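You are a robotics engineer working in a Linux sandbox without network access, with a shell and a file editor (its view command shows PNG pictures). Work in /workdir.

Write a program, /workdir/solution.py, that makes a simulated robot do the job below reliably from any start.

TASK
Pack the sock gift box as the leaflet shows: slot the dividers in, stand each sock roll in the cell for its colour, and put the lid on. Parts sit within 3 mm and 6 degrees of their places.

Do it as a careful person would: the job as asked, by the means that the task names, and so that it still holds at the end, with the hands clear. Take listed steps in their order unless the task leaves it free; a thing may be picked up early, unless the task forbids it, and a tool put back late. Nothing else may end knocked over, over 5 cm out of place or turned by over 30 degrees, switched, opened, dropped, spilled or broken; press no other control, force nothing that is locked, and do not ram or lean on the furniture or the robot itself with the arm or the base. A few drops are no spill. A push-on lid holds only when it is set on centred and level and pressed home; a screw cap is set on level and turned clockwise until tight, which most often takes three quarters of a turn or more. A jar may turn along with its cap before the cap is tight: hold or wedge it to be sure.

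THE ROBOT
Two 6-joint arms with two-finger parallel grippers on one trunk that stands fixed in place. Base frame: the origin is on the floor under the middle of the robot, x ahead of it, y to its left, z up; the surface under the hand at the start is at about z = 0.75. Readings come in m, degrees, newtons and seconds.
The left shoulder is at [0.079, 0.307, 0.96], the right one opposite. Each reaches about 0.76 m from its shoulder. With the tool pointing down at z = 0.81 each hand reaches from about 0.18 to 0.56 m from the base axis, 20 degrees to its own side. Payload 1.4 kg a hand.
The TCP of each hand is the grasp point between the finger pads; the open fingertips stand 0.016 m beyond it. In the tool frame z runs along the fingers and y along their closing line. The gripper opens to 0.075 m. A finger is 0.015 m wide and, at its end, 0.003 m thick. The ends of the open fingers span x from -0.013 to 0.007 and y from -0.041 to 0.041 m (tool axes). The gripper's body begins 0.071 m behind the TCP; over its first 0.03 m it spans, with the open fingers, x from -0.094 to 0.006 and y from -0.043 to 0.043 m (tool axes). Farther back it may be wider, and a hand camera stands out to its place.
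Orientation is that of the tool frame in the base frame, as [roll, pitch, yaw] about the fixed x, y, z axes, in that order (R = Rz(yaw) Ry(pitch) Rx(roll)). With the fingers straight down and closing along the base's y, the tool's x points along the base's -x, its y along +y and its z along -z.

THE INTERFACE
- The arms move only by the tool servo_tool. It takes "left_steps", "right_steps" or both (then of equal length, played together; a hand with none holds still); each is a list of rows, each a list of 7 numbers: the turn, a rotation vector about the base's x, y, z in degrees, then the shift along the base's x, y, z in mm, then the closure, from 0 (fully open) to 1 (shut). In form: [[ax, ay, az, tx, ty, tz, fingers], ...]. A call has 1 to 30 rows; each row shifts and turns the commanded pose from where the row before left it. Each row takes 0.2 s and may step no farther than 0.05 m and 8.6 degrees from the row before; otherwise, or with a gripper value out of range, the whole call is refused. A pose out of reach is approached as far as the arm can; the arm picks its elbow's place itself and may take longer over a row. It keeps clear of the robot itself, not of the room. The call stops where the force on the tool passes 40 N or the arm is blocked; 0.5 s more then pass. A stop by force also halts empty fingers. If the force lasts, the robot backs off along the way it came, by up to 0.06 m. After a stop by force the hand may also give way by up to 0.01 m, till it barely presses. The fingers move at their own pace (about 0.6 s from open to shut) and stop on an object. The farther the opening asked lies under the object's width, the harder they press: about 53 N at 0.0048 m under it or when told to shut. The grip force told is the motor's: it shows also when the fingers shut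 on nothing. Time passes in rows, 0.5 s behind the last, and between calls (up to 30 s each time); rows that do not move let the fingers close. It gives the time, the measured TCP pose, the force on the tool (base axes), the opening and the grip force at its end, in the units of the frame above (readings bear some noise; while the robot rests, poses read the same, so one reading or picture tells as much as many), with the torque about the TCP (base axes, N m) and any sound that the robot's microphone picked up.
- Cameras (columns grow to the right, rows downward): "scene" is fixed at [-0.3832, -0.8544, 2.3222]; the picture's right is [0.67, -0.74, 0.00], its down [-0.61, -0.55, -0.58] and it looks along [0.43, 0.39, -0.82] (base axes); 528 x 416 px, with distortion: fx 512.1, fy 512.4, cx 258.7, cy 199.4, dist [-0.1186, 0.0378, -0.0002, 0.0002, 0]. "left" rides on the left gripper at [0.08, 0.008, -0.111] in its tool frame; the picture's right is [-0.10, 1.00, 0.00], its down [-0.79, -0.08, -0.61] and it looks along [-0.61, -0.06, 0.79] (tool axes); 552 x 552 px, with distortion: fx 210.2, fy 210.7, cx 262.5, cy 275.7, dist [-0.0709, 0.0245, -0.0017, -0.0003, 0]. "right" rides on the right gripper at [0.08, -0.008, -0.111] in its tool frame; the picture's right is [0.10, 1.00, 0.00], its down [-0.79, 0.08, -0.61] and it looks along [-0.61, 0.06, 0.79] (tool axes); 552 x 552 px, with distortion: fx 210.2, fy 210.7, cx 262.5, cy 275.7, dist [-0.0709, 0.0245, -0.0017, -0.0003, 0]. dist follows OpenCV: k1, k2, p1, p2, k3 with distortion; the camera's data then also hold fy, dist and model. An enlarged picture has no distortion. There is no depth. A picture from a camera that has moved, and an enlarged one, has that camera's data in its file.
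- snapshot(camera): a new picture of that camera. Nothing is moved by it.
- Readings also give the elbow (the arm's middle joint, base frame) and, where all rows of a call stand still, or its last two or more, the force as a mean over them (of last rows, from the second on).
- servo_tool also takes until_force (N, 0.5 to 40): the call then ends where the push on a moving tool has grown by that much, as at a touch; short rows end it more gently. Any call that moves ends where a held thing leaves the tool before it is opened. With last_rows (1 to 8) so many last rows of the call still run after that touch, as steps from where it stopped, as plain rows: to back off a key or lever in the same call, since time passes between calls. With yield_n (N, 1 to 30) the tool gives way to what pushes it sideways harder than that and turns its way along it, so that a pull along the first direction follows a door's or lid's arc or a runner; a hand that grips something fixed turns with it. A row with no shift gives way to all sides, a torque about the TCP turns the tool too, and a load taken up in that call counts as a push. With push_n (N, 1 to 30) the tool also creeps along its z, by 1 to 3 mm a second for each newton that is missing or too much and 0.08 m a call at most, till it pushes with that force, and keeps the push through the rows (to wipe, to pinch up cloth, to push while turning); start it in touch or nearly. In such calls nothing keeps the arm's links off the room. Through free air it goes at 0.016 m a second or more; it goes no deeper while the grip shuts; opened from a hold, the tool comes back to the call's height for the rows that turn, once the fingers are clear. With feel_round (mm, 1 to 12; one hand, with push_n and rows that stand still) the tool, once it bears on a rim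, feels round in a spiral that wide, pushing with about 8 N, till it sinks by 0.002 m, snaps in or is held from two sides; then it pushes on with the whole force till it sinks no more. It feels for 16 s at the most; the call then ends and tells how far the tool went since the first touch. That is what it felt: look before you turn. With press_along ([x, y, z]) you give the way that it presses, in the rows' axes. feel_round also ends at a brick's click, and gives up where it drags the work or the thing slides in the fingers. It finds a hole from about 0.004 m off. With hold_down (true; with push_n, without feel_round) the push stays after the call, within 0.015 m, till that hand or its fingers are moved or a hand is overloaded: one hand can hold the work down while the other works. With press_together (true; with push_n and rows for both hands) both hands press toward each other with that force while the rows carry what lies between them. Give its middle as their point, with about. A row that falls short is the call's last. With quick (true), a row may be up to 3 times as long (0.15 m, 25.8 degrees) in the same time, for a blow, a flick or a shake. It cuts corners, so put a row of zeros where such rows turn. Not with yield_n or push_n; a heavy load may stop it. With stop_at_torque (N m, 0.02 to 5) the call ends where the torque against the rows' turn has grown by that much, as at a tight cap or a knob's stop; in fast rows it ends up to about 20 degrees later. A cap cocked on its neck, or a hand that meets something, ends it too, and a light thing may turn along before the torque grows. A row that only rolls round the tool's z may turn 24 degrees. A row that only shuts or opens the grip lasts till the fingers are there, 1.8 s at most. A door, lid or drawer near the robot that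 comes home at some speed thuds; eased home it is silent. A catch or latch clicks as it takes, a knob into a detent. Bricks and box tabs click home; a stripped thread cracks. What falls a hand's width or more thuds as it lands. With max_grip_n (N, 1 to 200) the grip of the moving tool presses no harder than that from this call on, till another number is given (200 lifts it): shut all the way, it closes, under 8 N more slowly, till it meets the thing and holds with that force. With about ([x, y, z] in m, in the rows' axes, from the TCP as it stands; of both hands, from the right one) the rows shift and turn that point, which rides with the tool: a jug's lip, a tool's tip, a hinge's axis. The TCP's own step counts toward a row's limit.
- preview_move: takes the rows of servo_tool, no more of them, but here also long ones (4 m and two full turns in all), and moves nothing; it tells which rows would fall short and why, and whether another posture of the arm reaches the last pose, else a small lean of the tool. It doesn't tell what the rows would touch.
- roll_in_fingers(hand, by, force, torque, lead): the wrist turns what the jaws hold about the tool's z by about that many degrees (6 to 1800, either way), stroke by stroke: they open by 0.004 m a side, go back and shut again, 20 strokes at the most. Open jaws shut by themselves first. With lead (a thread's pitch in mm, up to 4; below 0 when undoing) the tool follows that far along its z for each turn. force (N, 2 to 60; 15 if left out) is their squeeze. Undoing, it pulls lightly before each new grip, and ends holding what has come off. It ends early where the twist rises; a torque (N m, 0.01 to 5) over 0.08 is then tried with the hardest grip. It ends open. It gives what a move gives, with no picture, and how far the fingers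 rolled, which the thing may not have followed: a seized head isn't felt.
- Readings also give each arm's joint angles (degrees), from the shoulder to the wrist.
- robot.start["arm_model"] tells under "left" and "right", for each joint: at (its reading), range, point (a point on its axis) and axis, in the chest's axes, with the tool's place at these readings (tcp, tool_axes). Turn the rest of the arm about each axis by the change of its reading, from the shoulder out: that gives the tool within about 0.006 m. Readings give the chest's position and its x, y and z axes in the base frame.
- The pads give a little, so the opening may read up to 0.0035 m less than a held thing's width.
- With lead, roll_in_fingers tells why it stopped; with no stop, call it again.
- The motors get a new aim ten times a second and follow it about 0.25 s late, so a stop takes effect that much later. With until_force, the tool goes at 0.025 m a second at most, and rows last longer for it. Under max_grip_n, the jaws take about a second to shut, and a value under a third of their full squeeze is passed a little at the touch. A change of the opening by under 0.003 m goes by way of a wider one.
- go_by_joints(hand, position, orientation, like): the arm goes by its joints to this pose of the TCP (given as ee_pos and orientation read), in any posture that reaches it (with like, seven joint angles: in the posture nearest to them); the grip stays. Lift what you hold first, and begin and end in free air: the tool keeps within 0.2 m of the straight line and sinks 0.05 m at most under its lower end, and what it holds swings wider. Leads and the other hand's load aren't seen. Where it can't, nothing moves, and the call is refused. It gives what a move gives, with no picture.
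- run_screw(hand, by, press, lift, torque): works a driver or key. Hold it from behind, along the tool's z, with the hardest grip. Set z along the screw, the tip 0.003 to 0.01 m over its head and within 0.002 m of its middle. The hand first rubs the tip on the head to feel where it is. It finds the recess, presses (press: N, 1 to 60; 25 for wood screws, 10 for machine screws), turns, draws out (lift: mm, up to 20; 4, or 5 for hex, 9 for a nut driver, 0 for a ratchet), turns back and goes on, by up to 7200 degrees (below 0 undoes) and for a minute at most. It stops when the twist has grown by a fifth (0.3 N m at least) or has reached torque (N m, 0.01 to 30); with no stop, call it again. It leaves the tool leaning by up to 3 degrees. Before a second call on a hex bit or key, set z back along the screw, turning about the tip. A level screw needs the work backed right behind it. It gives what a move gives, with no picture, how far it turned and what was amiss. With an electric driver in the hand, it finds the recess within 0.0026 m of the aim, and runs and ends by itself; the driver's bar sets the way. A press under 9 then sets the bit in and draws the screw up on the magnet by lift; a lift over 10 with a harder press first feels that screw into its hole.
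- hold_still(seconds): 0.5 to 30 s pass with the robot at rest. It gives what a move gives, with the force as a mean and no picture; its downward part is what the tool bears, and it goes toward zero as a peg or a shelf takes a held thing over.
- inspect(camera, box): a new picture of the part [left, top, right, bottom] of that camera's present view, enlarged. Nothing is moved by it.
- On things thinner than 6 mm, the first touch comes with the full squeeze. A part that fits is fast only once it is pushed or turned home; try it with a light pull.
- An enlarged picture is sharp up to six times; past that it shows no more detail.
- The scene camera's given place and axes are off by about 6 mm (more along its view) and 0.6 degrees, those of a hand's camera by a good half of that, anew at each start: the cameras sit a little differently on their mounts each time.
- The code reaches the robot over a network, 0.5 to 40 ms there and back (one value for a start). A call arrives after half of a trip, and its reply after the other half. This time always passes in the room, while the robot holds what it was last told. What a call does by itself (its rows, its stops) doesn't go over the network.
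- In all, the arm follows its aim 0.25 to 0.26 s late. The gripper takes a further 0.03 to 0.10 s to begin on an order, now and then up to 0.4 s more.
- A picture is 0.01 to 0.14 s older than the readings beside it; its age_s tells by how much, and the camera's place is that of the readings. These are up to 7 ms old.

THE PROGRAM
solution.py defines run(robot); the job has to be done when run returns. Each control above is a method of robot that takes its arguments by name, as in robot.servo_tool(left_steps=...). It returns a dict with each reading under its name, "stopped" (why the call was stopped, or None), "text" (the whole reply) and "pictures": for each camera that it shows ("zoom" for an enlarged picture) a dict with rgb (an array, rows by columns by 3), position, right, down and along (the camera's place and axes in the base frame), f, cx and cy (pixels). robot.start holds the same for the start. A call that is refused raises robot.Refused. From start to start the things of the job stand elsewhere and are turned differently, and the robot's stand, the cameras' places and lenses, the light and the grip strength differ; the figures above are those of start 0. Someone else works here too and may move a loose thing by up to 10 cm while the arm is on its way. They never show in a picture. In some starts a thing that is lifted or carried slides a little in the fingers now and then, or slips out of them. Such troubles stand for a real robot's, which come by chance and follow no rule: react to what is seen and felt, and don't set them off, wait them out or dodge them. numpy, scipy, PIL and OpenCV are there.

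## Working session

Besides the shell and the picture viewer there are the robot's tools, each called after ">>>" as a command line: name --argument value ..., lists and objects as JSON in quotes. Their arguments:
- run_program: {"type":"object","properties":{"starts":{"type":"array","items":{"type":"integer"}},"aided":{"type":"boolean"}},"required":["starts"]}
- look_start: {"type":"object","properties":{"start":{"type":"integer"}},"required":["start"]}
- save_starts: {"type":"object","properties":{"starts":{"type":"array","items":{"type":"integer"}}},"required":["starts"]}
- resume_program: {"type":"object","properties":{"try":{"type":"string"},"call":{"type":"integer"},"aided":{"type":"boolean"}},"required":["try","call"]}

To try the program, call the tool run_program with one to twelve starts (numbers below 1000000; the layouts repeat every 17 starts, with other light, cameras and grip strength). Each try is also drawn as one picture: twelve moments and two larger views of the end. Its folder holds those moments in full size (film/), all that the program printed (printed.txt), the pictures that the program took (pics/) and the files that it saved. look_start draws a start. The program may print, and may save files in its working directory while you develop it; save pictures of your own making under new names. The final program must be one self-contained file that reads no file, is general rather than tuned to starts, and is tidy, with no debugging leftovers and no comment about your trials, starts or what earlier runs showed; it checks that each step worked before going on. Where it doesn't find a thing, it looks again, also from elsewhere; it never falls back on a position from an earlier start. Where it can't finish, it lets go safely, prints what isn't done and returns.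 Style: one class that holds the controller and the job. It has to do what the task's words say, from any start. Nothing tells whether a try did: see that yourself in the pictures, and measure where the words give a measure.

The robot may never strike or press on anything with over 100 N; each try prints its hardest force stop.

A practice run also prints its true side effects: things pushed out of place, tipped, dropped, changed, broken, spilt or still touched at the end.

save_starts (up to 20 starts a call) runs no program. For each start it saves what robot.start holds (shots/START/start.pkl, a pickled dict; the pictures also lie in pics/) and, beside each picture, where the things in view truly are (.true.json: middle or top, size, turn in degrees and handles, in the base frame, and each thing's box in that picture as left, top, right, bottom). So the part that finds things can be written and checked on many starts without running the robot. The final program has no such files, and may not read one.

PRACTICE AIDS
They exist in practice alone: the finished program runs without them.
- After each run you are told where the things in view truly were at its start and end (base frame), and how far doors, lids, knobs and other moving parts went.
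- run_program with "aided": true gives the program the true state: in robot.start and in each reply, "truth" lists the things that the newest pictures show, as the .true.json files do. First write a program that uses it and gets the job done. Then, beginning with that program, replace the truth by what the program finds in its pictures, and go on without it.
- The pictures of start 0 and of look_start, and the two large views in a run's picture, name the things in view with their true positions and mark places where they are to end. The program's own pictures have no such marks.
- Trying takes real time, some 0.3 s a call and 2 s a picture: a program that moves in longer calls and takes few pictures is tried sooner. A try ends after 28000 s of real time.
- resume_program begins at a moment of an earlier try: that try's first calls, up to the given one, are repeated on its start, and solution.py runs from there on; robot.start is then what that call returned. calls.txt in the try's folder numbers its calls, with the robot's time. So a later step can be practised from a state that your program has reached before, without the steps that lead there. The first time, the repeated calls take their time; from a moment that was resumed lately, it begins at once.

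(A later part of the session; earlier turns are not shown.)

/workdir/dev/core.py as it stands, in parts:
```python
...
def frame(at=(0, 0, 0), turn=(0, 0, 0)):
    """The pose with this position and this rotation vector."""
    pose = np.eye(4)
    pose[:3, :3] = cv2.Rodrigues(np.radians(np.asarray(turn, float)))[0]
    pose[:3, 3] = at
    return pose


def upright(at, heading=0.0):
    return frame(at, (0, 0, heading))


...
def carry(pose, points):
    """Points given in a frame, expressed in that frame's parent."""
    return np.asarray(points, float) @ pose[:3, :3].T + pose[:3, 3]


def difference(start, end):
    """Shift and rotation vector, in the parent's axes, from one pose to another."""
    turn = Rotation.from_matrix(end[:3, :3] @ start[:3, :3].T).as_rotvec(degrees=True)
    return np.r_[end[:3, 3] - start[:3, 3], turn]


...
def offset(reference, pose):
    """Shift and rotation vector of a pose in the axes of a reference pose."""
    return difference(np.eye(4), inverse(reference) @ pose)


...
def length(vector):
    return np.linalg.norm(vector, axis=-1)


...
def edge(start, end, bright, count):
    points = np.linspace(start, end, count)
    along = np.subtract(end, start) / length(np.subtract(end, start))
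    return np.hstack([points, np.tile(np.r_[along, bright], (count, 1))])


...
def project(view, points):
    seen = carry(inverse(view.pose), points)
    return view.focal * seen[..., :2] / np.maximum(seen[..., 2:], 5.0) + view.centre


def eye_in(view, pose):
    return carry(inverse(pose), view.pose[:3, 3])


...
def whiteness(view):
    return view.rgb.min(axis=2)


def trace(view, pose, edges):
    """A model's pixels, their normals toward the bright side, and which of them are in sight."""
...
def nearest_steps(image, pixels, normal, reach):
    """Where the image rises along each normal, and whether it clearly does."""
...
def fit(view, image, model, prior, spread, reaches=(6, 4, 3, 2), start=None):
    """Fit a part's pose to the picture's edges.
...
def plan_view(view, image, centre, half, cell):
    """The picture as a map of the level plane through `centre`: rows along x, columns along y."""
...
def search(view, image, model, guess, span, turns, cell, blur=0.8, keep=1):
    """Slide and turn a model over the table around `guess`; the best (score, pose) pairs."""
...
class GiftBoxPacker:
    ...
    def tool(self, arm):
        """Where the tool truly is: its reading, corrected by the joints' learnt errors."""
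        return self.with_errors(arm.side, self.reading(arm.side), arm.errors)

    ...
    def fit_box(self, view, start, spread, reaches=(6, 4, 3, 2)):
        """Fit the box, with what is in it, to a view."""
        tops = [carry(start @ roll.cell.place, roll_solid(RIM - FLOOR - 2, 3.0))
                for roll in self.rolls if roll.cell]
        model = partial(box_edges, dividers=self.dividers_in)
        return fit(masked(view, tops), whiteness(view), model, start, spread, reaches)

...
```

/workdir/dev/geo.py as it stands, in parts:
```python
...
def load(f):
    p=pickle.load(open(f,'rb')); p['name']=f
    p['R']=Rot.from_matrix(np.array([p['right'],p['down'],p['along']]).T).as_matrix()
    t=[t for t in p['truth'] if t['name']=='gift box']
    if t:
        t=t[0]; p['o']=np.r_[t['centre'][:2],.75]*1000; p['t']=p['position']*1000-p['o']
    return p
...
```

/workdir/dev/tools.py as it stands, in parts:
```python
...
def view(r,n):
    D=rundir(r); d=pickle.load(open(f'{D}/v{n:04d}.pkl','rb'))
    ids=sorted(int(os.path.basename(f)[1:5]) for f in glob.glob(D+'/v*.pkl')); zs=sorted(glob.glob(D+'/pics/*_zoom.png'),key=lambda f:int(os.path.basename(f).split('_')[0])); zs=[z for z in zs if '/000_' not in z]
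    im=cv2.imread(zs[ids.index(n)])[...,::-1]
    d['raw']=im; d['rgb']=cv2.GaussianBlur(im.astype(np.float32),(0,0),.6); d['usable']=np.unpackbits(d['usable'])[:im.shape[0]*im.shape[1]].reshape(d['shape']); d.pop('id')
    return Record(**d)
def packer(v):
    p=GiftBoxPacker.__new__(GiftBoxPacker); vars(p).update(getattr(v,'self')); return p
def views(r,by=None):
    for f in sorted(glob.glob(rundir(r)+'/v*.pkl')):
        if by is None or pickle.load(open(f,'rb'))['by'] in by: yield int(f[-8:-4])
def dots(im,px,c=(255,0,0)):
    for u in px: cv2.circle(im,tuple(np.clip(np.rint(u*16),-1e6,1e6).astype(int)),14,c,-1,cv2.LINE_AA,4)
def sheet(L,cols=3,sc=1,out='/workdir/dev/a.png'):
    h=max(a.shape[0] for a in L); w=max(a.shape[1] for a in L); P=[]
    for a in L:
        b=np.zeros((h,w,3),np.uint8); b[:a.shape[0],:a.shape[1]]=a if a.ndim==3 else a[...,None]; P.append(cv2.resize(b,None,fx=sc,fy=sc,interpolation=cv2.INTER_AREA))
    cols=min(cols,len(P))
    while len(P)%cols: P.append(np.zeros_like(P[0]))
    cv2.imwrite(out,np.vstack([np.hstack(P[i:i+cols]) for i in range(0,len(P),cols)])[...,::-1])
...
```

View /workdir/dev/a.png

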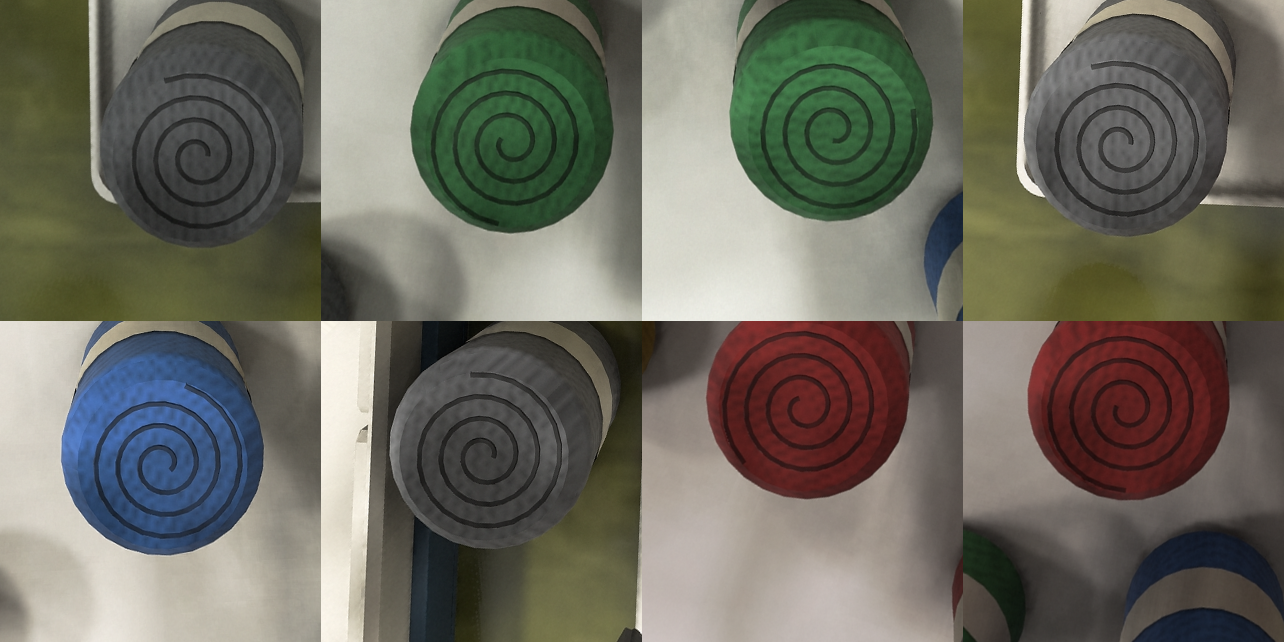

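```bash
cd /workdir/dev && cat > rollgeo.py <<'EOF'
from tools import *
from scipy.optimize import least_squares
G=dict(r0=2.3,p=4.4,w=0.45,z=52.0)
def spiral(eye,g=G):
    t=np.sqrt(np.linspace(0.6**2,3.75**2,70))-0.52; a=2*np.pi*t; r=g['r0']+g['p']*t
    out=np.c_[np.cos(a),np.sin(a),0*a]; tan=np.c_[-np.sin(a),np.cos(a),0*a]+out*(g['p']/2/np.pi/r)[:,None]
    return np.vstack([np.c_[out*(r+s*g['w'])[:,None]+(0,0,g['z']),tan,s*out] for s in (-1,1)])
def tone(v): return 60*np.log(v.rgb.max(axis=2)+12)
def kernel(cell):
    n=int(17/cell); x,y=np.mgrid[-n:n+1,-n:n+1]*cell; r=np.hypot(x,y); w=(r<16)&(r>1.5)
    k=w*np.exp(1j*(2*np.pi*(r-G['r0'])/G['p']-np.arctan2(y,x))); k-=w*k.sum()/w.sum(); return k/w.sum(),w/w.sum()
def detect(v,c,half=90,cell=0.5):
    im,us=plan_view(v,tone(v),c,(half,half),cell); d=cv2.GaussianBlur(im,(0,0),1.5/cell)-cv2.GaussianBlur(im,(0,0),0.6/cell)
    k,w=kernel(cell); z=cv2.filter2D(d,-1,k.real.astype('f'))+1j*cv2.filter2D(d,-1,k.imag.astype('f'))
    s=np.abs(z)/np.sqrt(cv2.filter2D(d*d,-1,w.astype('f')).clip(0)+0.1)*1.414
    i,j=np.unravel_index(s.argmax(),s.shape)
    return s[i,j],upright(c+((i-half)*cell,(j-half)*cell,-52),-np.degrees(np.angle(z[i,j])))
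if __name__=='__main__':
  L=[];P=[]
  for r in ('011_start7','011_start5','011_start2','011_start13'):
    for k,n in enumerate(views(r,['roll'])):
        v=view(r,n); p=packer(v); T=p.tool(p.left)
        t=min([t for t in v.truth if 'roll' in t['name']],key=lambda t:length(np.array(t['centre'][:2])*1000-T[:2,3]))
        c=np.array(t['centre'])*1000+(0,0,26)
        s,pose=detect(v,c)
        f=fit(v,tone(v),spiral,pose,(5,5,5,1.5,1.5,10),(6,4,3,2,2))
        print(r[4:],n,t['name'][:5],round(s,2),offset(upright(c-(0,0,52),0),pose)[:2],round(f.support,2),difference(upright(c-(0,0,52),t['yaw']),f.pose),f.doubt[2:5])
        P.append((r,n,f.pose,f.support))
        if k%4==2 and r!='011_start2':
            e=eye_in(v,f.pose); a=np.arctan2(e[1],e[0]); d=np.hypot(*e[:2]); b=np.arccos(21/d)
            zz=np.arange(56,-4,-0.15); rr=np.arange(14,24,0.15); aa=np.linspace(a-b,a+b,150)
            def grab(R,A): 
                pts=np.stack(np.broadcast_arrays(R*np.cos(A),R*np.sin(A),zz[:,None]),-1); return cv2.remap(v.raw,project(v,carry(f.pose,pts)).astype('f'),None,cv2.INTER_LINEAR)
            im=np.hstack([grab(rr[::-1],a-b),grab(20.3,aa),grab(rr,a+b)]).copy()
            for z in (0,20,32,52): im[int((56-z)/.15),::3]=(255,0,0)
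            im[::3,20]=im[::3,-20]=(255,0,0); L.append(im)
  pickle.dump(P,open('rollposes.pkl','wb')); sheet(L[:5],5,1)
EOF
rm -f a.png; python3 rollgeo.py
```

```text
start7 300 grey  0.88 [-1.   7.5] 0.99 [-0.99  7.92  0.06  0.46  0.11 31.79] [0.57 0.33 0.34]
start7 302 grey  0.86 [0. 7.] 0.97 [ 0.52  7.2  -0.41  0.29 -0.3  31.06] [0.48 0.21 0.21]
start7 304 grey  0.88 [0.  7.5] 0.96 [ 1.89  7.37 -0.59  0.25 -0.7  26.86] [0.33 0.17 0.17]
start7 306 grey  0.88 [0.5 7.5] 0.96 [ 2.14  7.76 -0.49  0.37 -0.62 27.03] [0.39 0.17 0.18]
start7 308 green 0.9 [-3.5  5.5] 0.99 [-3.62  6.07 -0.27  0.45  0.09 33.71] [0.57 0.32 0.32]
start7 310 green 0.81 [-3.5  5. ] 0.98 [-2.71  5.31 -0.43  0.47 -0.09 35.29] [0.47 0.2  0.21]
start7 312 green 0.88 [-2.5  6. ] 0.93 [-1.27  6.17 -0.62  0.47 -0.51 32.52] [0.37 0.17 0.17]
start7 314 green 0.9 [-2.  6.] 0.98 [-0.51  6.25 -0.63  0.48 -0.58 30.91] [0.4  0.18 0.17]
start7 316 green 0.91 [-6.  6.] 0.99 [-5.96  6.41 -0.31  0.28  0.13 32.76] [0.57 0.31 0.31]
start7 318 green 0.87 [-5.5  5.5] 0.99 [-4.89  6.15 -0.55  0.39 -0.09 33.97] [0.46 0.21 0.21]
start7 320 green 0.9 [-5.5  6. ] 0.95 [-4.    6.95 -0.59  0.57 -0.45 32.76] [0.35 0.17 0.17]
start7 322 green 0.86 [-4.5  6.5] 0.97 [-3.6   7.14 -0.45  0.72 -0.41 31.  ] [0.4  0.18 0.17]
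start5 240 grey  0.85 [-3.5 -0.5] 0.99 [-3.57 -0.02 -0.07  0.62  0.29 29.65] [0.59 0.36 0.37]
start5 242 grey  0.83 [-4. -2.] 0.99 [-3.04 -1.6  -0.77  0.82 -0.14 30.43] [0.42 0.22 0.23]
start5 244 grey  0.85 [-4.5 -1. ] 0.91 [-2.01 -0.56 -1.04  0.83 -0.77 30.95] [0.4  0.18 0.19]
start5 246 grey  0.88 [-5.  0.] 0.92 [-2.4   0.38 -1.16  0.93 -0.84 34.66] [0.43 0.2  0.19]
start5 248 blue  0.91 [-3.5  0.5] 0.98 [-3.41  1.11 -0.67  0.84  0.18 30.6 ] [0.56 0.35 0.35]
start5 250 blue  0.86 [-3.5  1. ] 0.99 [-2.85  1.92 -1.22  1.1   0.05 31.18] [0.47 0.23 0.22]
start5 252 blue  0.84 [-5.5 -0.5] 0.93 [-2.67  1.04 -1.5   1.33 -0.39 35.21] [0.35 0.19 0.18]
start5 254 blue  0.87 [-4.5  1.5] 0.94 [-2.61  2.81 -1.08  1.42 -0.5  37.22] [0.42 0.2  0.19]
start5 256 grey  0.88 [-5.   0.5] 0.99 [-5.27  0.68 -0.66  0.54  0.32 31.1 ] [0.6  0.35 0.36]
start5 258 grey  0.86 [-4.  2.] 0.97 [-3.22  1.46 -1.27  0.47 -0.04 32.34] [0.51 0.22 0.23]
start5 260 grey  0.8 [-5.5  2. ] 0.89 [-3.13  1.32 -1.18  0.51 -0.71 36.16] [0.46 0.19 0.19]
start5 262 grey  0.82 [-5.5  3. ] 0.91 [-2.55  2.13 -1.41  0.46 -0.93 39.46] [0.55 0.2  0.2 ]
start2 75 red s 0.88 [12.5  0.5] 0.99 [10.86  1.62 -0.87  2.05  2.05 34.45] [0.55 0.29 0.29]
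start2 77 red s 0.83 [13.5  0. ] 0.89 [12.33  1.28 -0.97  2.02  1.91 37.76] [0.4  0.23 0.21]
start2 79 red s 0.73 [14.   0.5] 0.94 [12.2   1.58 -0.22  2.1   1.59 50.52] [0.25 0.19 0.17]
start2 81 red s 0.74 [14.5  0.5] 0.94 [11.53  1.64  0.46  2.04  1.5  56.61] [0.24 0.2  0.19]
start2 83 blue  0.86 [10.5 -1.5] 0.99 [10.69 -0.9  -0.31  1.05 -0.08 31.52] [0.59 0.31 0.31]
start2 85 blue  0.89 [12.5 -2. ] 0.94 [13.62 -1.3  -1.03  0.86 -0.39 31.56] [0.58 0.23 0.22]
start2 87 blue  0.86 [12.5 -1.5] 0.97 [15.13 -0.94 -1.16  0.69 -0.48 33.83] [0.47 0.18 0.18]
start2 89 blue  0.85 [13.  -1.5] 0.97 [15.51 -1.36 -1.01  0.52 -0.44 37.77] [0.49 0.2  0.19]
start2 91 green 0.92 [10.  -2.5] 0.99 [ 9.99 -1.79 -0.09  0.85 -0.13 31.83] [0.62 0.31 0.32]
start2 93 green 0.88 [11.5 -2.5] 0.95 [12.81 -2.24 -0.95  0.66 -0.42 32.9 ] [0.59 0.22 0.22]
start2 95 green 0.87 [12.5 -3. ] 0.97 [14.9  -2.78 -1.01  0.45 -0.61 33.59] [0.54 0.18 0.18]
start2 97 green 0.9 [13. -2.] 0.98 [15.46 -2.46 -1.13  0.35 -0.49 33.75] [0.53 0.19 0.19]
start13 142 red s 0.91 [-15.   0.] 0.99 [-14.8    0.28  -1.21   0.41   0.3   32.12] [0.53 0.38 0.37]
start13 144 red s 0.83 [-15.5   1. ] 0.99 [-14.19   0.7   -1.96   0.54   0.17  34.2 ] [0.48 0.22 0.22]
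start13 146 red s 0.84 [-17.5   1.5] 0.89 [-13.9    0.73  -2.25   0.42  -0.24  40.66] [0.37 0.18 0.17]
start13 148 red s 0.88 [-16.5   1.5] 0.95 [-13.3    0.79  -1.94   0.43  -0.31  41.61] [0.39 0.18 0.17]
start13 150 red s 0.93 [-14.5   0.5] 0.99 [-14.67   0.9   -0.88   0.72   0.44  32.8 ] [0.55 0.34 0.35]
start13 152 red s 0.91 [-15.5   0.5] 0.98 [-14.22   0.49  -1.77   0.55   0.12  34.52] [0.44 0.21 0.21]
start13 154 red s 0.83 [-18.    1.5] 0.89 [-14.24   0.94  -2.56   0.47  -0.24  40.52] [0.35 0.17 0.17]
start13 156 red s 0.85 [-17.5   1.5] 0.93 [-13.79   1.17  -2.21   0.56  -0.42  42.55] [0.42 0.18 0.17]
start13 158 yello 0.9 [-14.5  -1.5] 0.99 [-14.6   -1.46  -0.54   0.32   0.49  30.97] [0.54 0.33 0.34]
start13 160 yello 0.87 [-14.   -0.5] 0.99 [-13.49  -0.82  -1.32   0.28   0.27  33.3 ] [0.47 0.21 0.21]
start13 162 yello 0.86 [-15.5   2. ] 0.97 [-12.7    0.41  -1.88   0.27  -0.09  37.76] [0.43 0.16 0.17]
start13 164 yello 0.88 [-14.5   1.5] 0.97 [-11.97   0.51  -1.47   0.26  -0.26  38.12] [0.43 0.17 0.17]
```

View /workdir/dev/a.png

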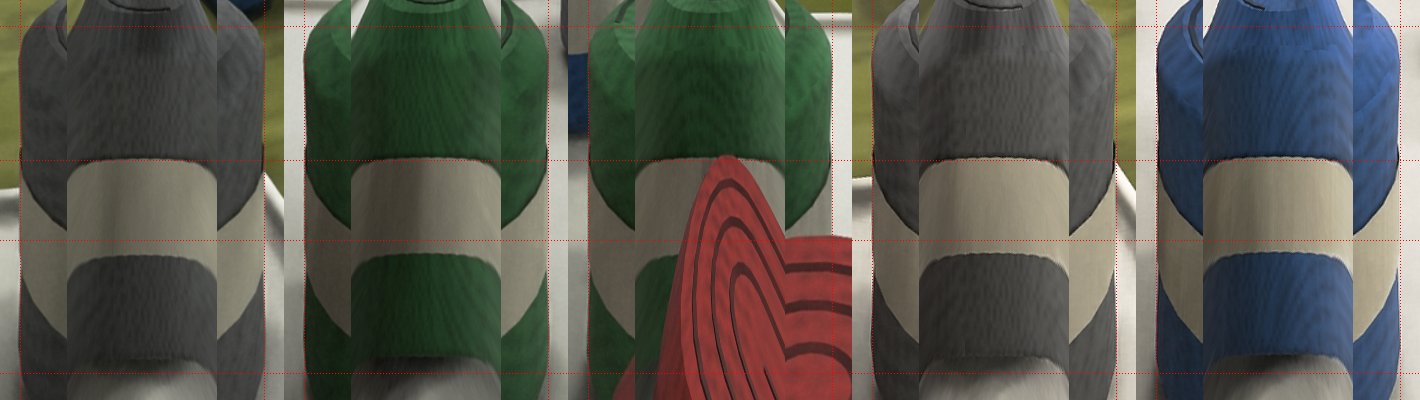

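```bash
cd /workdir/dev && cat > t.py <<'EOF'
from rollgeo import *
P=[p for p in pickle.load(open('rollposes.pkl','rb')) if not(p[0].endswith('t2') and p[1]<82)]
names='r0 p w zn zf Rb z1 z2'.split(); g=np.array([1.92,4.4,.45,52,52.3,21.3,19,33])
def parts(eye,g):
    r0,p,w,zn,zf,Rb,z1,z2=g
    t=np.sqrt(np.linspace(0.55**2,3.68**2,70))-0.44; a=2*np.pi*t; r=r0+p*t
    out=np.c_[np.cos(a),np.sin(a),0*a]; tan=np.c_[-np.sin(a),np.cos(a),0*a]+out*(p/2/np.pi/r)[:,None]
    face=out[:,:2]@eye[:2]>0
    sp=np.vstack([np.c_[out*(r+s*w)[:,None]+np.outer(np.where(face==(s>0),zn,zf),(0,0,1)),tan,s*out] for s in (-1,1)])
    a0=np.arctan2(eye[1],eye[0]); b=np.arccos(21/np.hypot(*eye[:2])); a=a0+np.linspace(-b+.2,b-.2,20)
    out=np.c_[np.cos(a),np.sin(a),0*a]; tan=np.c_[-np.sin(a),np.cos(a),0*a]
    bd=np.vstack([np.c_[out*Rb+(0,0,z),tan,np.tile((0,0,s),(20,1))] for z,s in((z1,1),(z2,-1))])
    sil=np.array([(21*np.cos(a),21*np.sin(a),z,0,0,1,np.cos(a),np.sin(a),0) for a in(a0-b,a0+b) for z in(8,10,12,14,38,40,42,44)])
    return sp,bd,sil
V=[(view(r,n),pose) for r,n,pose,_ in P]
poses=[p@upright((0,0,0),-31) for _,p in V]
for it in range(3):
    obs=[]
    for (v,_),pose in zip(V,poses):
        eye=eye_in(v,pose); o=[]
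        for k,(e,im) in enumerate(zip(parts(eye,g),(tone(v),(v.rgb.mean(2)+v.rgb.min(2))/2,whiteness(v)/5))):
            px,nr,vis=trace(v,pose,e); tg,fd=nearest_steps(im,px,nr,3 if k==0 else 5); o.append((tg,nr,vis&fd))
        obs.append((eye,[np.concatenate(x) for x in zip(*o)]))
    def res(i,g,d):
        v=V[i][0]; eye,(tg,nr,ok)=obs[i]; pts=np.vstack(parts(eye,g))[:,:3]
        return ((project(v,carry(poses[i]@frame(d[:3],d[3:]),pts))-tg)*nr).sum(1)*ok
    for k in range(3):
        H=np.zeros((8,8)); b=np.zeros(8); keep=[]; R=[]
        for i in range(len(V)):
            r=res(i,g,np.zeros(6)); Jg=np.array([(res(i,g+1e-3*u,np.zeros(6))-r)/1e-3 for u in np.eye(8)]).T; Jp=np.array([(res(i,g,1e-3*u)-r)/1e-3 for u in np.eye(6)]).T
            w=1/(0.25+r**2); A=np.linalg.inv(Jp.T*w@Jp); B=Jp.T*w@Jg; c=Jp.T*w@r
            H+=Jg.T*w@Jg-B.T@A@B; b+=Jg.T*w@r-B.T@A@c; keep.append((A,B,c)); R.append(r)
        u=np.array([0,0,0,0,0,0,1,1.]); H+=1e6*np.outer(u,u); b+=1e6*u*(g@u-52)
        dg=-np.linalg.solve(H,b); g=g+dg
        for i,(A,B,c) in enumerate(keep): d=-A@(c+B@dg); poses[i]=poses[i]@frame(d[:3],d[3:])
    R=np.abs(R); np.set_printoptions(precision=3); print(dict(zip(names,g.round(3))),[np.median(x[x>0]).round(2) for x in(R[:,:140],R[:,140:180],R[:,180:])])
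np.set_printoptions(precision=1)
for (v,_),pose,p in list(zip(V,poses,P))[:24]:
    t=min([t for t in v.truth if 'roll' in t['name']],key=lambda t:length(np.array(t['centre'][:2])*1000-pose[:2,3]))
    print(p[1],difference(upright(np.array(t['centre'])*1000-(0,0,26),t['yaw']),pose))
EOF
python3 t.py
```

```text
{'r0': np.float64(1.957), 'p': np.float64(4.435), 'w': np.float64(0.472), 'zn': np.float64(52.466), 'zf': np.float64(52.508), 'Rb': np.float64(21.075), 'z1': np.float64(18.813), 'z2': np.float64(33.187)} [np.float64(0.63), np.float64(1.41), np.float64(1.49)]
{'r0': np.float64(1.892), 'p': np.float64(4.433), 'w': np.float64(0.469), 'zn': np.float64(52.286), 'zf': np.float64(52.317), 'Rb': np.float64(21.058), 'z1': np.float64(18.868), 'z2': np.float64(33.132)} [np.float64(0.3), np.float64(0.56), np.float64(0.75)]
{'r0': np.float64(1.755), 'p': np.float64(4.428), 'w': np.float64(0.469), 'zn': np.float64(51.924), 'zf': np.float64(51.942), 'Rb': np.float64(21.048), 'z1': np.float64(18.966), 'z2': np.float64(33.034)} [np.float64(0.17), np.float64(0.19), np.float64(0.51)]
300 [ -1.8   7.9   1.9   0.1   0.1 -13.8]
302 [ -0.9   7.6   1.    0.3  -0.1 -12.9]
304 [ -0.4   7.9   0.6   0.5  -0.4 -15.4]
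306 [  0.1   8.3   0.5   0.5  -0.3 -14.9]
308 [ -4.4   6.    1.3   0.2   0.2 -13.5]
310 [ -3.7   5.4   0.5   0.4   0.2 -14.5]
312 [ -3.    6.3   0.3   0.5  -0.1 -14.6]
314 [ -2.4   6.4   0.3   0.6  -0.2 -13.2]
316 [ -7.    6.3   1.5   0.2   0.3 -13.4]
318 [ -6.1   6.    0.7   0.5   0.1 -12.7]
320 [ -5.1   6.8  -0.    0.7   0.  -13.2]
322 [ -5.6   6.7   0.6   0.8   0.  -15.1]
240 [ -4.1   0.1   1.5   0.3   0.3 -15. ]
242 [ -4.   -1.3   0.4   0.8   0.1 -15.4]
244 [ -3.3  -0.1  -0.3   1.1  -0.2 -15. ]
246 [ -3.1   0.6  -0.7   1.2  -0.2 -14.5]
248 [ -4.3   0.8   1.2   0.4   0.5 -15.5]
250 [ -3.9   1.8  -0.1   0.9   0.5 -14.9]
252 [ -3.8   1.   -0.9   1.3   0.4 -16.3]
254 [ -3.4   2.8  -0.6   1.5   0.4 -14.7]
256 [ -5.7   1.    0.7   0.3   0.4 -15.1]
258 [ -3.9   2.1  -0.2   0.5   0.1 -14.2]
260 [ -3.7   1.7  -0.8   0.8  -0.2 -14.3]
262 [ -2.7   2.3  -1.3   0.9  -0.5 -12.4]
```

```bash
cd /workdir/dev && sed -i 's/for it in range(3)/for it in range(7)/; s/        dg=-np.linalg.solve(H,b)/        H[0,0]+=1e9; dg=-np.linalg.solve(H,b)/; s/print(dict(zip(names,g.round(3)))/print(g/; s/list(zip(V,poses,P))\[:24\]/list(zip(V,poses,P))[:16]/' t.py && python3 t.py
```

```text
[ 1.92   4.429  0.475 52.235 52.266 21.039 18.867 33.133] [np.float64(0.16), np.float64(0.2), np.float64(0.38)]
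[ 1.92   4.424  0.477 52.315 52.329 21.022 18.848 33.152] [np.float64(0.16), np.float64(0.19), np.float64(0.39)]
[ 1.92   4.425  0.478 52.338 52.352 21.026 18.842 33.158] [np.float64(0.16), np.float64(0.18), np.float64(0.39)]
[ 1.92   4.425  0.478 52.342 52.357 21.026 18.841 33.159] [np.float64(0.16), np.float64(0.18), np.float64(0.39)]
[ 1.92   4.425  0.478 52.343 52.357 21.027 18.841 33.159] [np.float64(0.16), np.float64(0.18), np.float64(0.39)]
[ 1.92   4.425  0.478 52.343 52.357 21.027 18.841 33.159] [np.float64(0.16), np.float64(0.18), np.float64(0.39)]
[ 1.92   4.425  0.478 52.343 52.357 21.027 18.841 33.159] [np.float64(0.16), np.float64(0.18), np.float64(0.39)]
300 [-0.4  7.6 -1.3  0.2  0.2 -0.3]
302 [ 0.9  7.1 -1.2  0.3 -0.2  1.3]
304 [ 1.8  7.4 -0.9  0.4 -0.6  1. ]
306 [ 2.2  7.7 -0.9  0.5 -0.5  0.1]
308 [-3.   5.8 -1.8  0.2  0.3  0.2]
310 [-1.7  5.2 -1.7  0.4  0.1  0.6]
312 [-0.8  6.  -1.3  0.5 -0.2  1.1]
314 [-0.1  6.2 -1.2  0.6 -0.4  1.1]
316 [-5.6  6.5 -1.5  0.3  0.3  0.6]
318 [-4.3  6.4 -1.6  0.5  0.   2.1]
320 [-3.4  7.1 -1.3  0.7 -0.2  2. ]
322 [-3.2  7.2 -1.   0.8 -0.2  1.8]
240 [-3.  -0.4 -1.4  0.3  0.3 -1.7]
242 [-2.3 -1.9 -1.9  0.8 -0.  -1. ]
244 [-1.4 -0.8 -1.8  1.  -0.4 -1. ]
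246 [-1.  -0.  -2.3  1.2 -0.5 -1.5]
```

```bash
cd /workdir/dev && cat > t.py <<'EOF'
from tools import *
L=[]
for r,n in (('011_start7',324),('011_start7',329),('011_start5',269),('011_start2',100),('011_start2',106),('011_start13',172)):
    v=view(r,n); p=packer(v)
    c=carry(p.box,(205,0,36)); print(c,[t for t in v.truth if 'lid' in t['name'] or 'box' in t['name']])
    im,_=plan_view(v,v.raw,c,(220,250),0.5); L.append(im)
sheet(L,3,1)
EOF
rm -f a.png; python3 t.py
```

```text
[554.79  13.65 786.  ] [{'name': 'gift box', 'centre': [0.347, 0.012, 0.771], 'size': [0.224, 0.173, 0.042], 'yaw': -90.0, 'tilt': 0, 'foot_top_z': [0.75, 0.792]}]
[554.79  13.65 786.  ] [{'name': 'gift box', 'centre': [0.347, 0.012, 0.771], 'size': [0.224, 0.173, 0.042], 'yaw': -90.0, 'tilt': 0, 'foot_top_z': [0.75, 0.792]}]
[538.93  -5.34 786.  ] [{'name': 'gift box', 'centre': [0.343, 0.017, 0.771], 'size': [0.224, 0.173, 0.042], 'yaw': -90.0, 'tilt': 0, 'foot_top_z': [0.75, 0.792]}]
[ 704.47 -103.61  786.  ] [{'name': 'gift box', 'centre': [0.49, -0.1, 0.771], 'size': [0.224, 0.173, 0.042], 'yaw': -90.0, 'tilt': 0, 'foot_top_z': [0.75, 0.792]}]
[ 704.47 -103.61  786.  ] [{'name': 'gift box', 'centre': [0.49, -0.1, 0.771], 'size': [0.224, 0.173, 0.042], 'yaw': -90.0, 'tilt': 0, 'foot_top_z': [0.75, 0.792]}]
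[ 679.66 -173.07  786.  ] [{'name': 'gift box', 'centre': [-0.176, -0.688, 0.021], 'size': [0.224, 0.173, 0.042], 'yaw': -40.0, 'tilt': 0, 'foot_top_z': [0.0, 0.042]}]
```

View /workdir/dev/a.png

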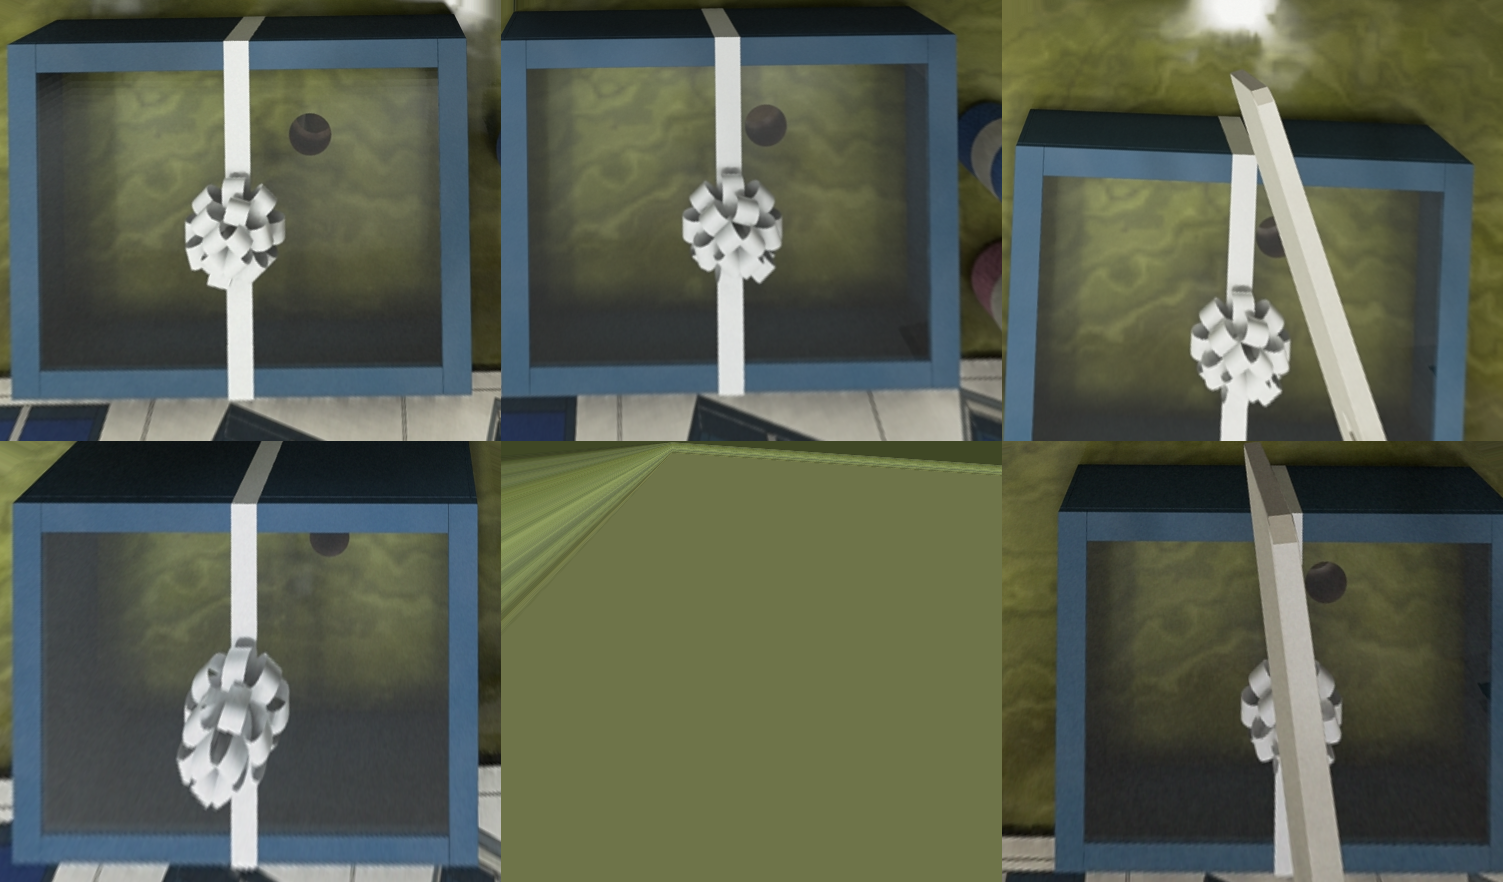

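```bash
cd /workdir/dev && cat > lidgeo.py <<'EOF'
from tools import *
def blue(v): return 120*(np.log(v.rgb[...,2]+14)-np.log(v.rgb[...,0]+14))
def lidimg(v): return 3*(v.rgb[...,2]-v.rgb[...,0]).clip(0)
def parts(eye,g):
    a,b,w,h,rw,rz=g; S=(a,b); top=[];foot=[]
    for axis,sign in product((0,1),(-1,1)):
        at=partial(on_wall,axis,sign)
        for s in (-1,1):
            top+=[edge(at(S[axis],s*12,h),at(S[axis],s*(S[1-axis]-4),h),at(-1,0,0),8),edge(at(S[axis]-w,s*12,h),at(S[axis]-w,s*(S[1-axis]-w-4),h),at(1,0,0),8)]
            if sign*eye[axis]>S[axis]+30: foot.append(edge(at(S[axis],s*12,0),at(S[axis],s*(S[1-axis]-4),0),at(0,0,1),8))
    rib=[edge((t*45,s*rw,h+rz),(t*(a-3),s*rw,h+rz),(0,-s,0),8) for s in(-1,1) for t in(-1,1)]
    return np.vstack(top),np.vstack(foot),np.vstack(rib)
g=np.array([89,114.5,14,36,6.4,.3])
V=[];poses=[];L=[]
for r,n in [('011_start7',k) for k in (324,326,329,331,333,336,339,292)]+[('011_start2',100),('011_start2',103),('011_start5',264),('011_start5',266),('011_start13',166),('011_start13',168)]:
    v=view(r,n); p=packer(v); m=lambda e:parts(e,g)[0]
    sc,st=search(v,lidimg(v),m,p.box@frame((205,0,0)),60,range(-6,7,2),2.0,1.2)[0]
    f=fit(v,lidimg(v),m,st,(8,8,3,1,1,2),(8,6,4,3,2)); V.append(v); poses.append(f.pose); print(n,round(sc,2),round(f.support,2),f.count)
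for it in range(5):
    obs=[]
    for v,pose in zip(V,poses):
        eye=eye_in(v,pose); o=[]
        for k,(e,im) in enumerate(zip(parts(eye,g),(lidimg(v),blue(v),whiteness(v)))):
            px,nr,vis=trace(v,pose,e); tg,fd=nearest_steps(im,px,nr,3 if k!=1 else 6); o.append((tg,nr,vis&fd))
        obs.append((eye,[np.concatenate(x) for x in zip(*o)]))
    def res(i,g,d):
        v=V[i]; eye,(tg,nr,ok)=obs[i]; pts=np.vstack(parts(eye,g))[:,:3]
        return ((project(v,carry(poses[i]@frame(d[:3],d[3:]),pts))-tg)*nr).sum(1)*ok
    N=len(g)
    for k in range(3):
        H=np.zeros((N,N)); b=np.zeros(N); keep=[]; R=[]
        for i in range(len(V)):
            r=res(i,g,np.zeros(6)); Jg=np.array([(res(i,g+1e-3*u,np.zeros(6))-r)/1e-3 for u in np.eye(N)]).T; Jp=np.array([(res(i,g,1e-3*u)-r)/1e-3 for u in np.eye(6)]).T
            w=1/(0.25+r**2); A=np.linalg.inv(Jp.T*w@Jp); B=Jp.T*w@Jg; c=Jp.T*w@r
            H+=Jg.T*w@Jg-B.T@A@B; b+=Jg.T*w@r-B.T@A@c; keep.append((A,B,c)); R.append(r)
        u=np.array([-1,1,0,0,0,0.]); H+=1e6*np.outer(u,u); b+=1e6*u*(g@u-25.5)
        dg=-np.linalg.solve(H,b); g=g+dg
        for i,(A,B,c) in enumerate(keep): d=-A@(c+B@dg); poses[i]=poses[i]@frame(d[:3],d[3:])
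    R=np.abs(np.concatenate(R)); print(g,np.median(R[R>0]))
for v,pose in zip(V,poses):
    p=packer(v); fb=p.fit_box(v,p.box,(8,8,4,1.5,1.5,3),(12,9,6,4,3,2))
    print(difference(upright((0,0,750)),pose),'|',offset(fb.pose,pose),round(fb.support,2),fb.count)
    im=v.raw.copy(); dots(im,project(v,carry(pose,np.vstack(parts(eye_in(v,pose),g))[:,:3]))); L+=[im,lidimg(v).clip(0,255).astype(np.uint8)]
sheet(L[:2]+L[8:10]+L[16:18]+L[24:26],4,.6)
EOF
rm -f a.png; python3 lidgeo.py
```

```text
324 0.87 0.98 126
326 0.84 1.0 127
329 0.85 1.0 128
331 0.82 0.99 122
333 0.8 0.98 122
336 0.69 1.0 106Traceback (most recent call last):
  File "/workdir/dev/lidgeo.py", line 17, in <module>
    sc,st=search(v,lidimg(v),m,p.box@frame((205,0,0)),60,range(-6,7,2),2.0,1.2)[0]
          ~~~~~~^^^^^^^^^^^^^^^^^^^^^^^^^^^^^^^^^^^^^^^^^^^^^^^^^^^^^^^^^^^^^^^
  File "/workdir/dev/core.py", line 341, in search
    level = carry(guess, model(eye_in(view, guess))[:, :3])[:, 2].max()
                         ~~~~~^^^^^^^^^^^^^^^^^^^^^
  File "/workdir/dev/lidgeo.py", line 16, in <lambda>
    v=view(r,n); p=packer(v); m=lambda e:parts(e,g)[0]
                                         ~~~~~^^^^^
  File "/workdir/dev/lidgeo.py", line 12, in parts
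    return np.vstack(top),np.vstack(foot),np.vstack(rib)
                          ~~~~~~~~~^^^^^^
    return _nx.concatenate(arrs, 0, dtype=dtype, casting=casting)
           ~~~~~~~~~~~~~~~^^^^^^^^^^^^^^^^^^^^^^^^^^^^^^^^^^^^^^^
ValueError: need at least one array to concatenate
```

View /workdir/dev/a.png

```text
The path /workdir/dev/a.png does not exist. Please provide a valid path.
```

```bash
cd /workdir/dev && sed -i 's/top=\[\];foot=\[\]/top=[];foot=[np.zeros((0,9))]/' lidgeo.py && python3 lidgeo.py
```

```text
324 0.87 0.98 126
326 0.84 1.0 127
329 0.85 1.0 128
331 0.82 0.99 122
333 0.8 0.98 122
336 0.69 1.0 106
339 0.62 1.0 100
292 0.65 1.0 95
100 0.87 0.99 127
103 0.71 0.98 125
264 0.84 1.0 123
266 0.84 1.0 124
166 0.7 0.97 107
168 0.44 0.93 117
[ 87.1  112.6   13.95  38.44   6.23   0.81] 0.137859182449991
[ 87.46 112.96  14.01  39.3    6.25   0.85] 0.1412556092988513
[ 87.31 112.81  13.98  39.58   6.24   0.82] 0.14715674584358146
[ 87.06 112.56  13.94  39.79   6.23   0.79] 0.14478712224647786
[ 86.82 112.32  13.91  39.97   6.22   0.77] 0.1384766053064811
[550.2    9.6    2.     0.28  -0.2    0.89] | [198.6   -4.45   6.04   0.17  -0.86   0.38] 0.84 32
[551.57  11.     2.24   0.3   -0.24   1.08] | [201.73  -1.31   1.8    0.34  -0.24   0.42] 0.55 12
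[548.     1.13   1.36  -0.34  -0.08   0.64] | [199.66 -11.35   3.88  -0.28  -1.23   0.27] 0.93 39
[548.77  -0.05   1.85  -0.35  -0.02   0.37] | [198.47 -11.88   2.01  -0.36  -0.04   0.29] 1.0 12
[547.76   3.57   1.41  -0.22   0.06   0.59] | [197.07 -13.15  11.42  -0.48  -1.56   0.15] 0.97 29
[549.22   1.59   1.65  -0.28  -0.04   0.2 ] | [199.35 -12.02   1.65  -0.28  -0.04  -0.19] 0.0 0
[548.91   1.72   1.79  -0.25  -0.04   0.28] | [199.04 -11.89   1.79  -0.25  -0.04  -0.11] 0.0 0
[548.75   7.83   0.85   0.14  -0.19   0.74] | [199.07 -11.14   3.39  -0.23  -0.61   0.34] 1.0 140
[ 705.78 -103.24    1.95    0.19   -0.09    0.09] | [207.24  -0.59   7.98  -0.13  -2.62  -0.14] 0.98 54
[ 707.41 -102.04    2.59    0.1    -0.11    0.36] | [206.53   0.74   8.5    0.32  -2.56   0.28] 0.98 48
[590.2   -4.75   1.08   0.51  -0.1   -2.03] | [255.98   3.04   0.96   0.53  -0.09   0.41] 0.45 19
[591.45  -2.97   1.86   0.51  -0.09  -1.81] | [255.83   2.68   1.99   0.52  -0.12   0.33] 0.91 10
[ 686.42 -150.81    2.36    0.27   -0.09   -0.05] | [207.88  15.12   0.82   0.98   0.05   0.88] 0.21 12
[ 687.94 -148.96    2.95    0.3    -0.05    0.26] | [214.07  17.27   3.84   0.88  -0.12   1.84] 0.12 6
```

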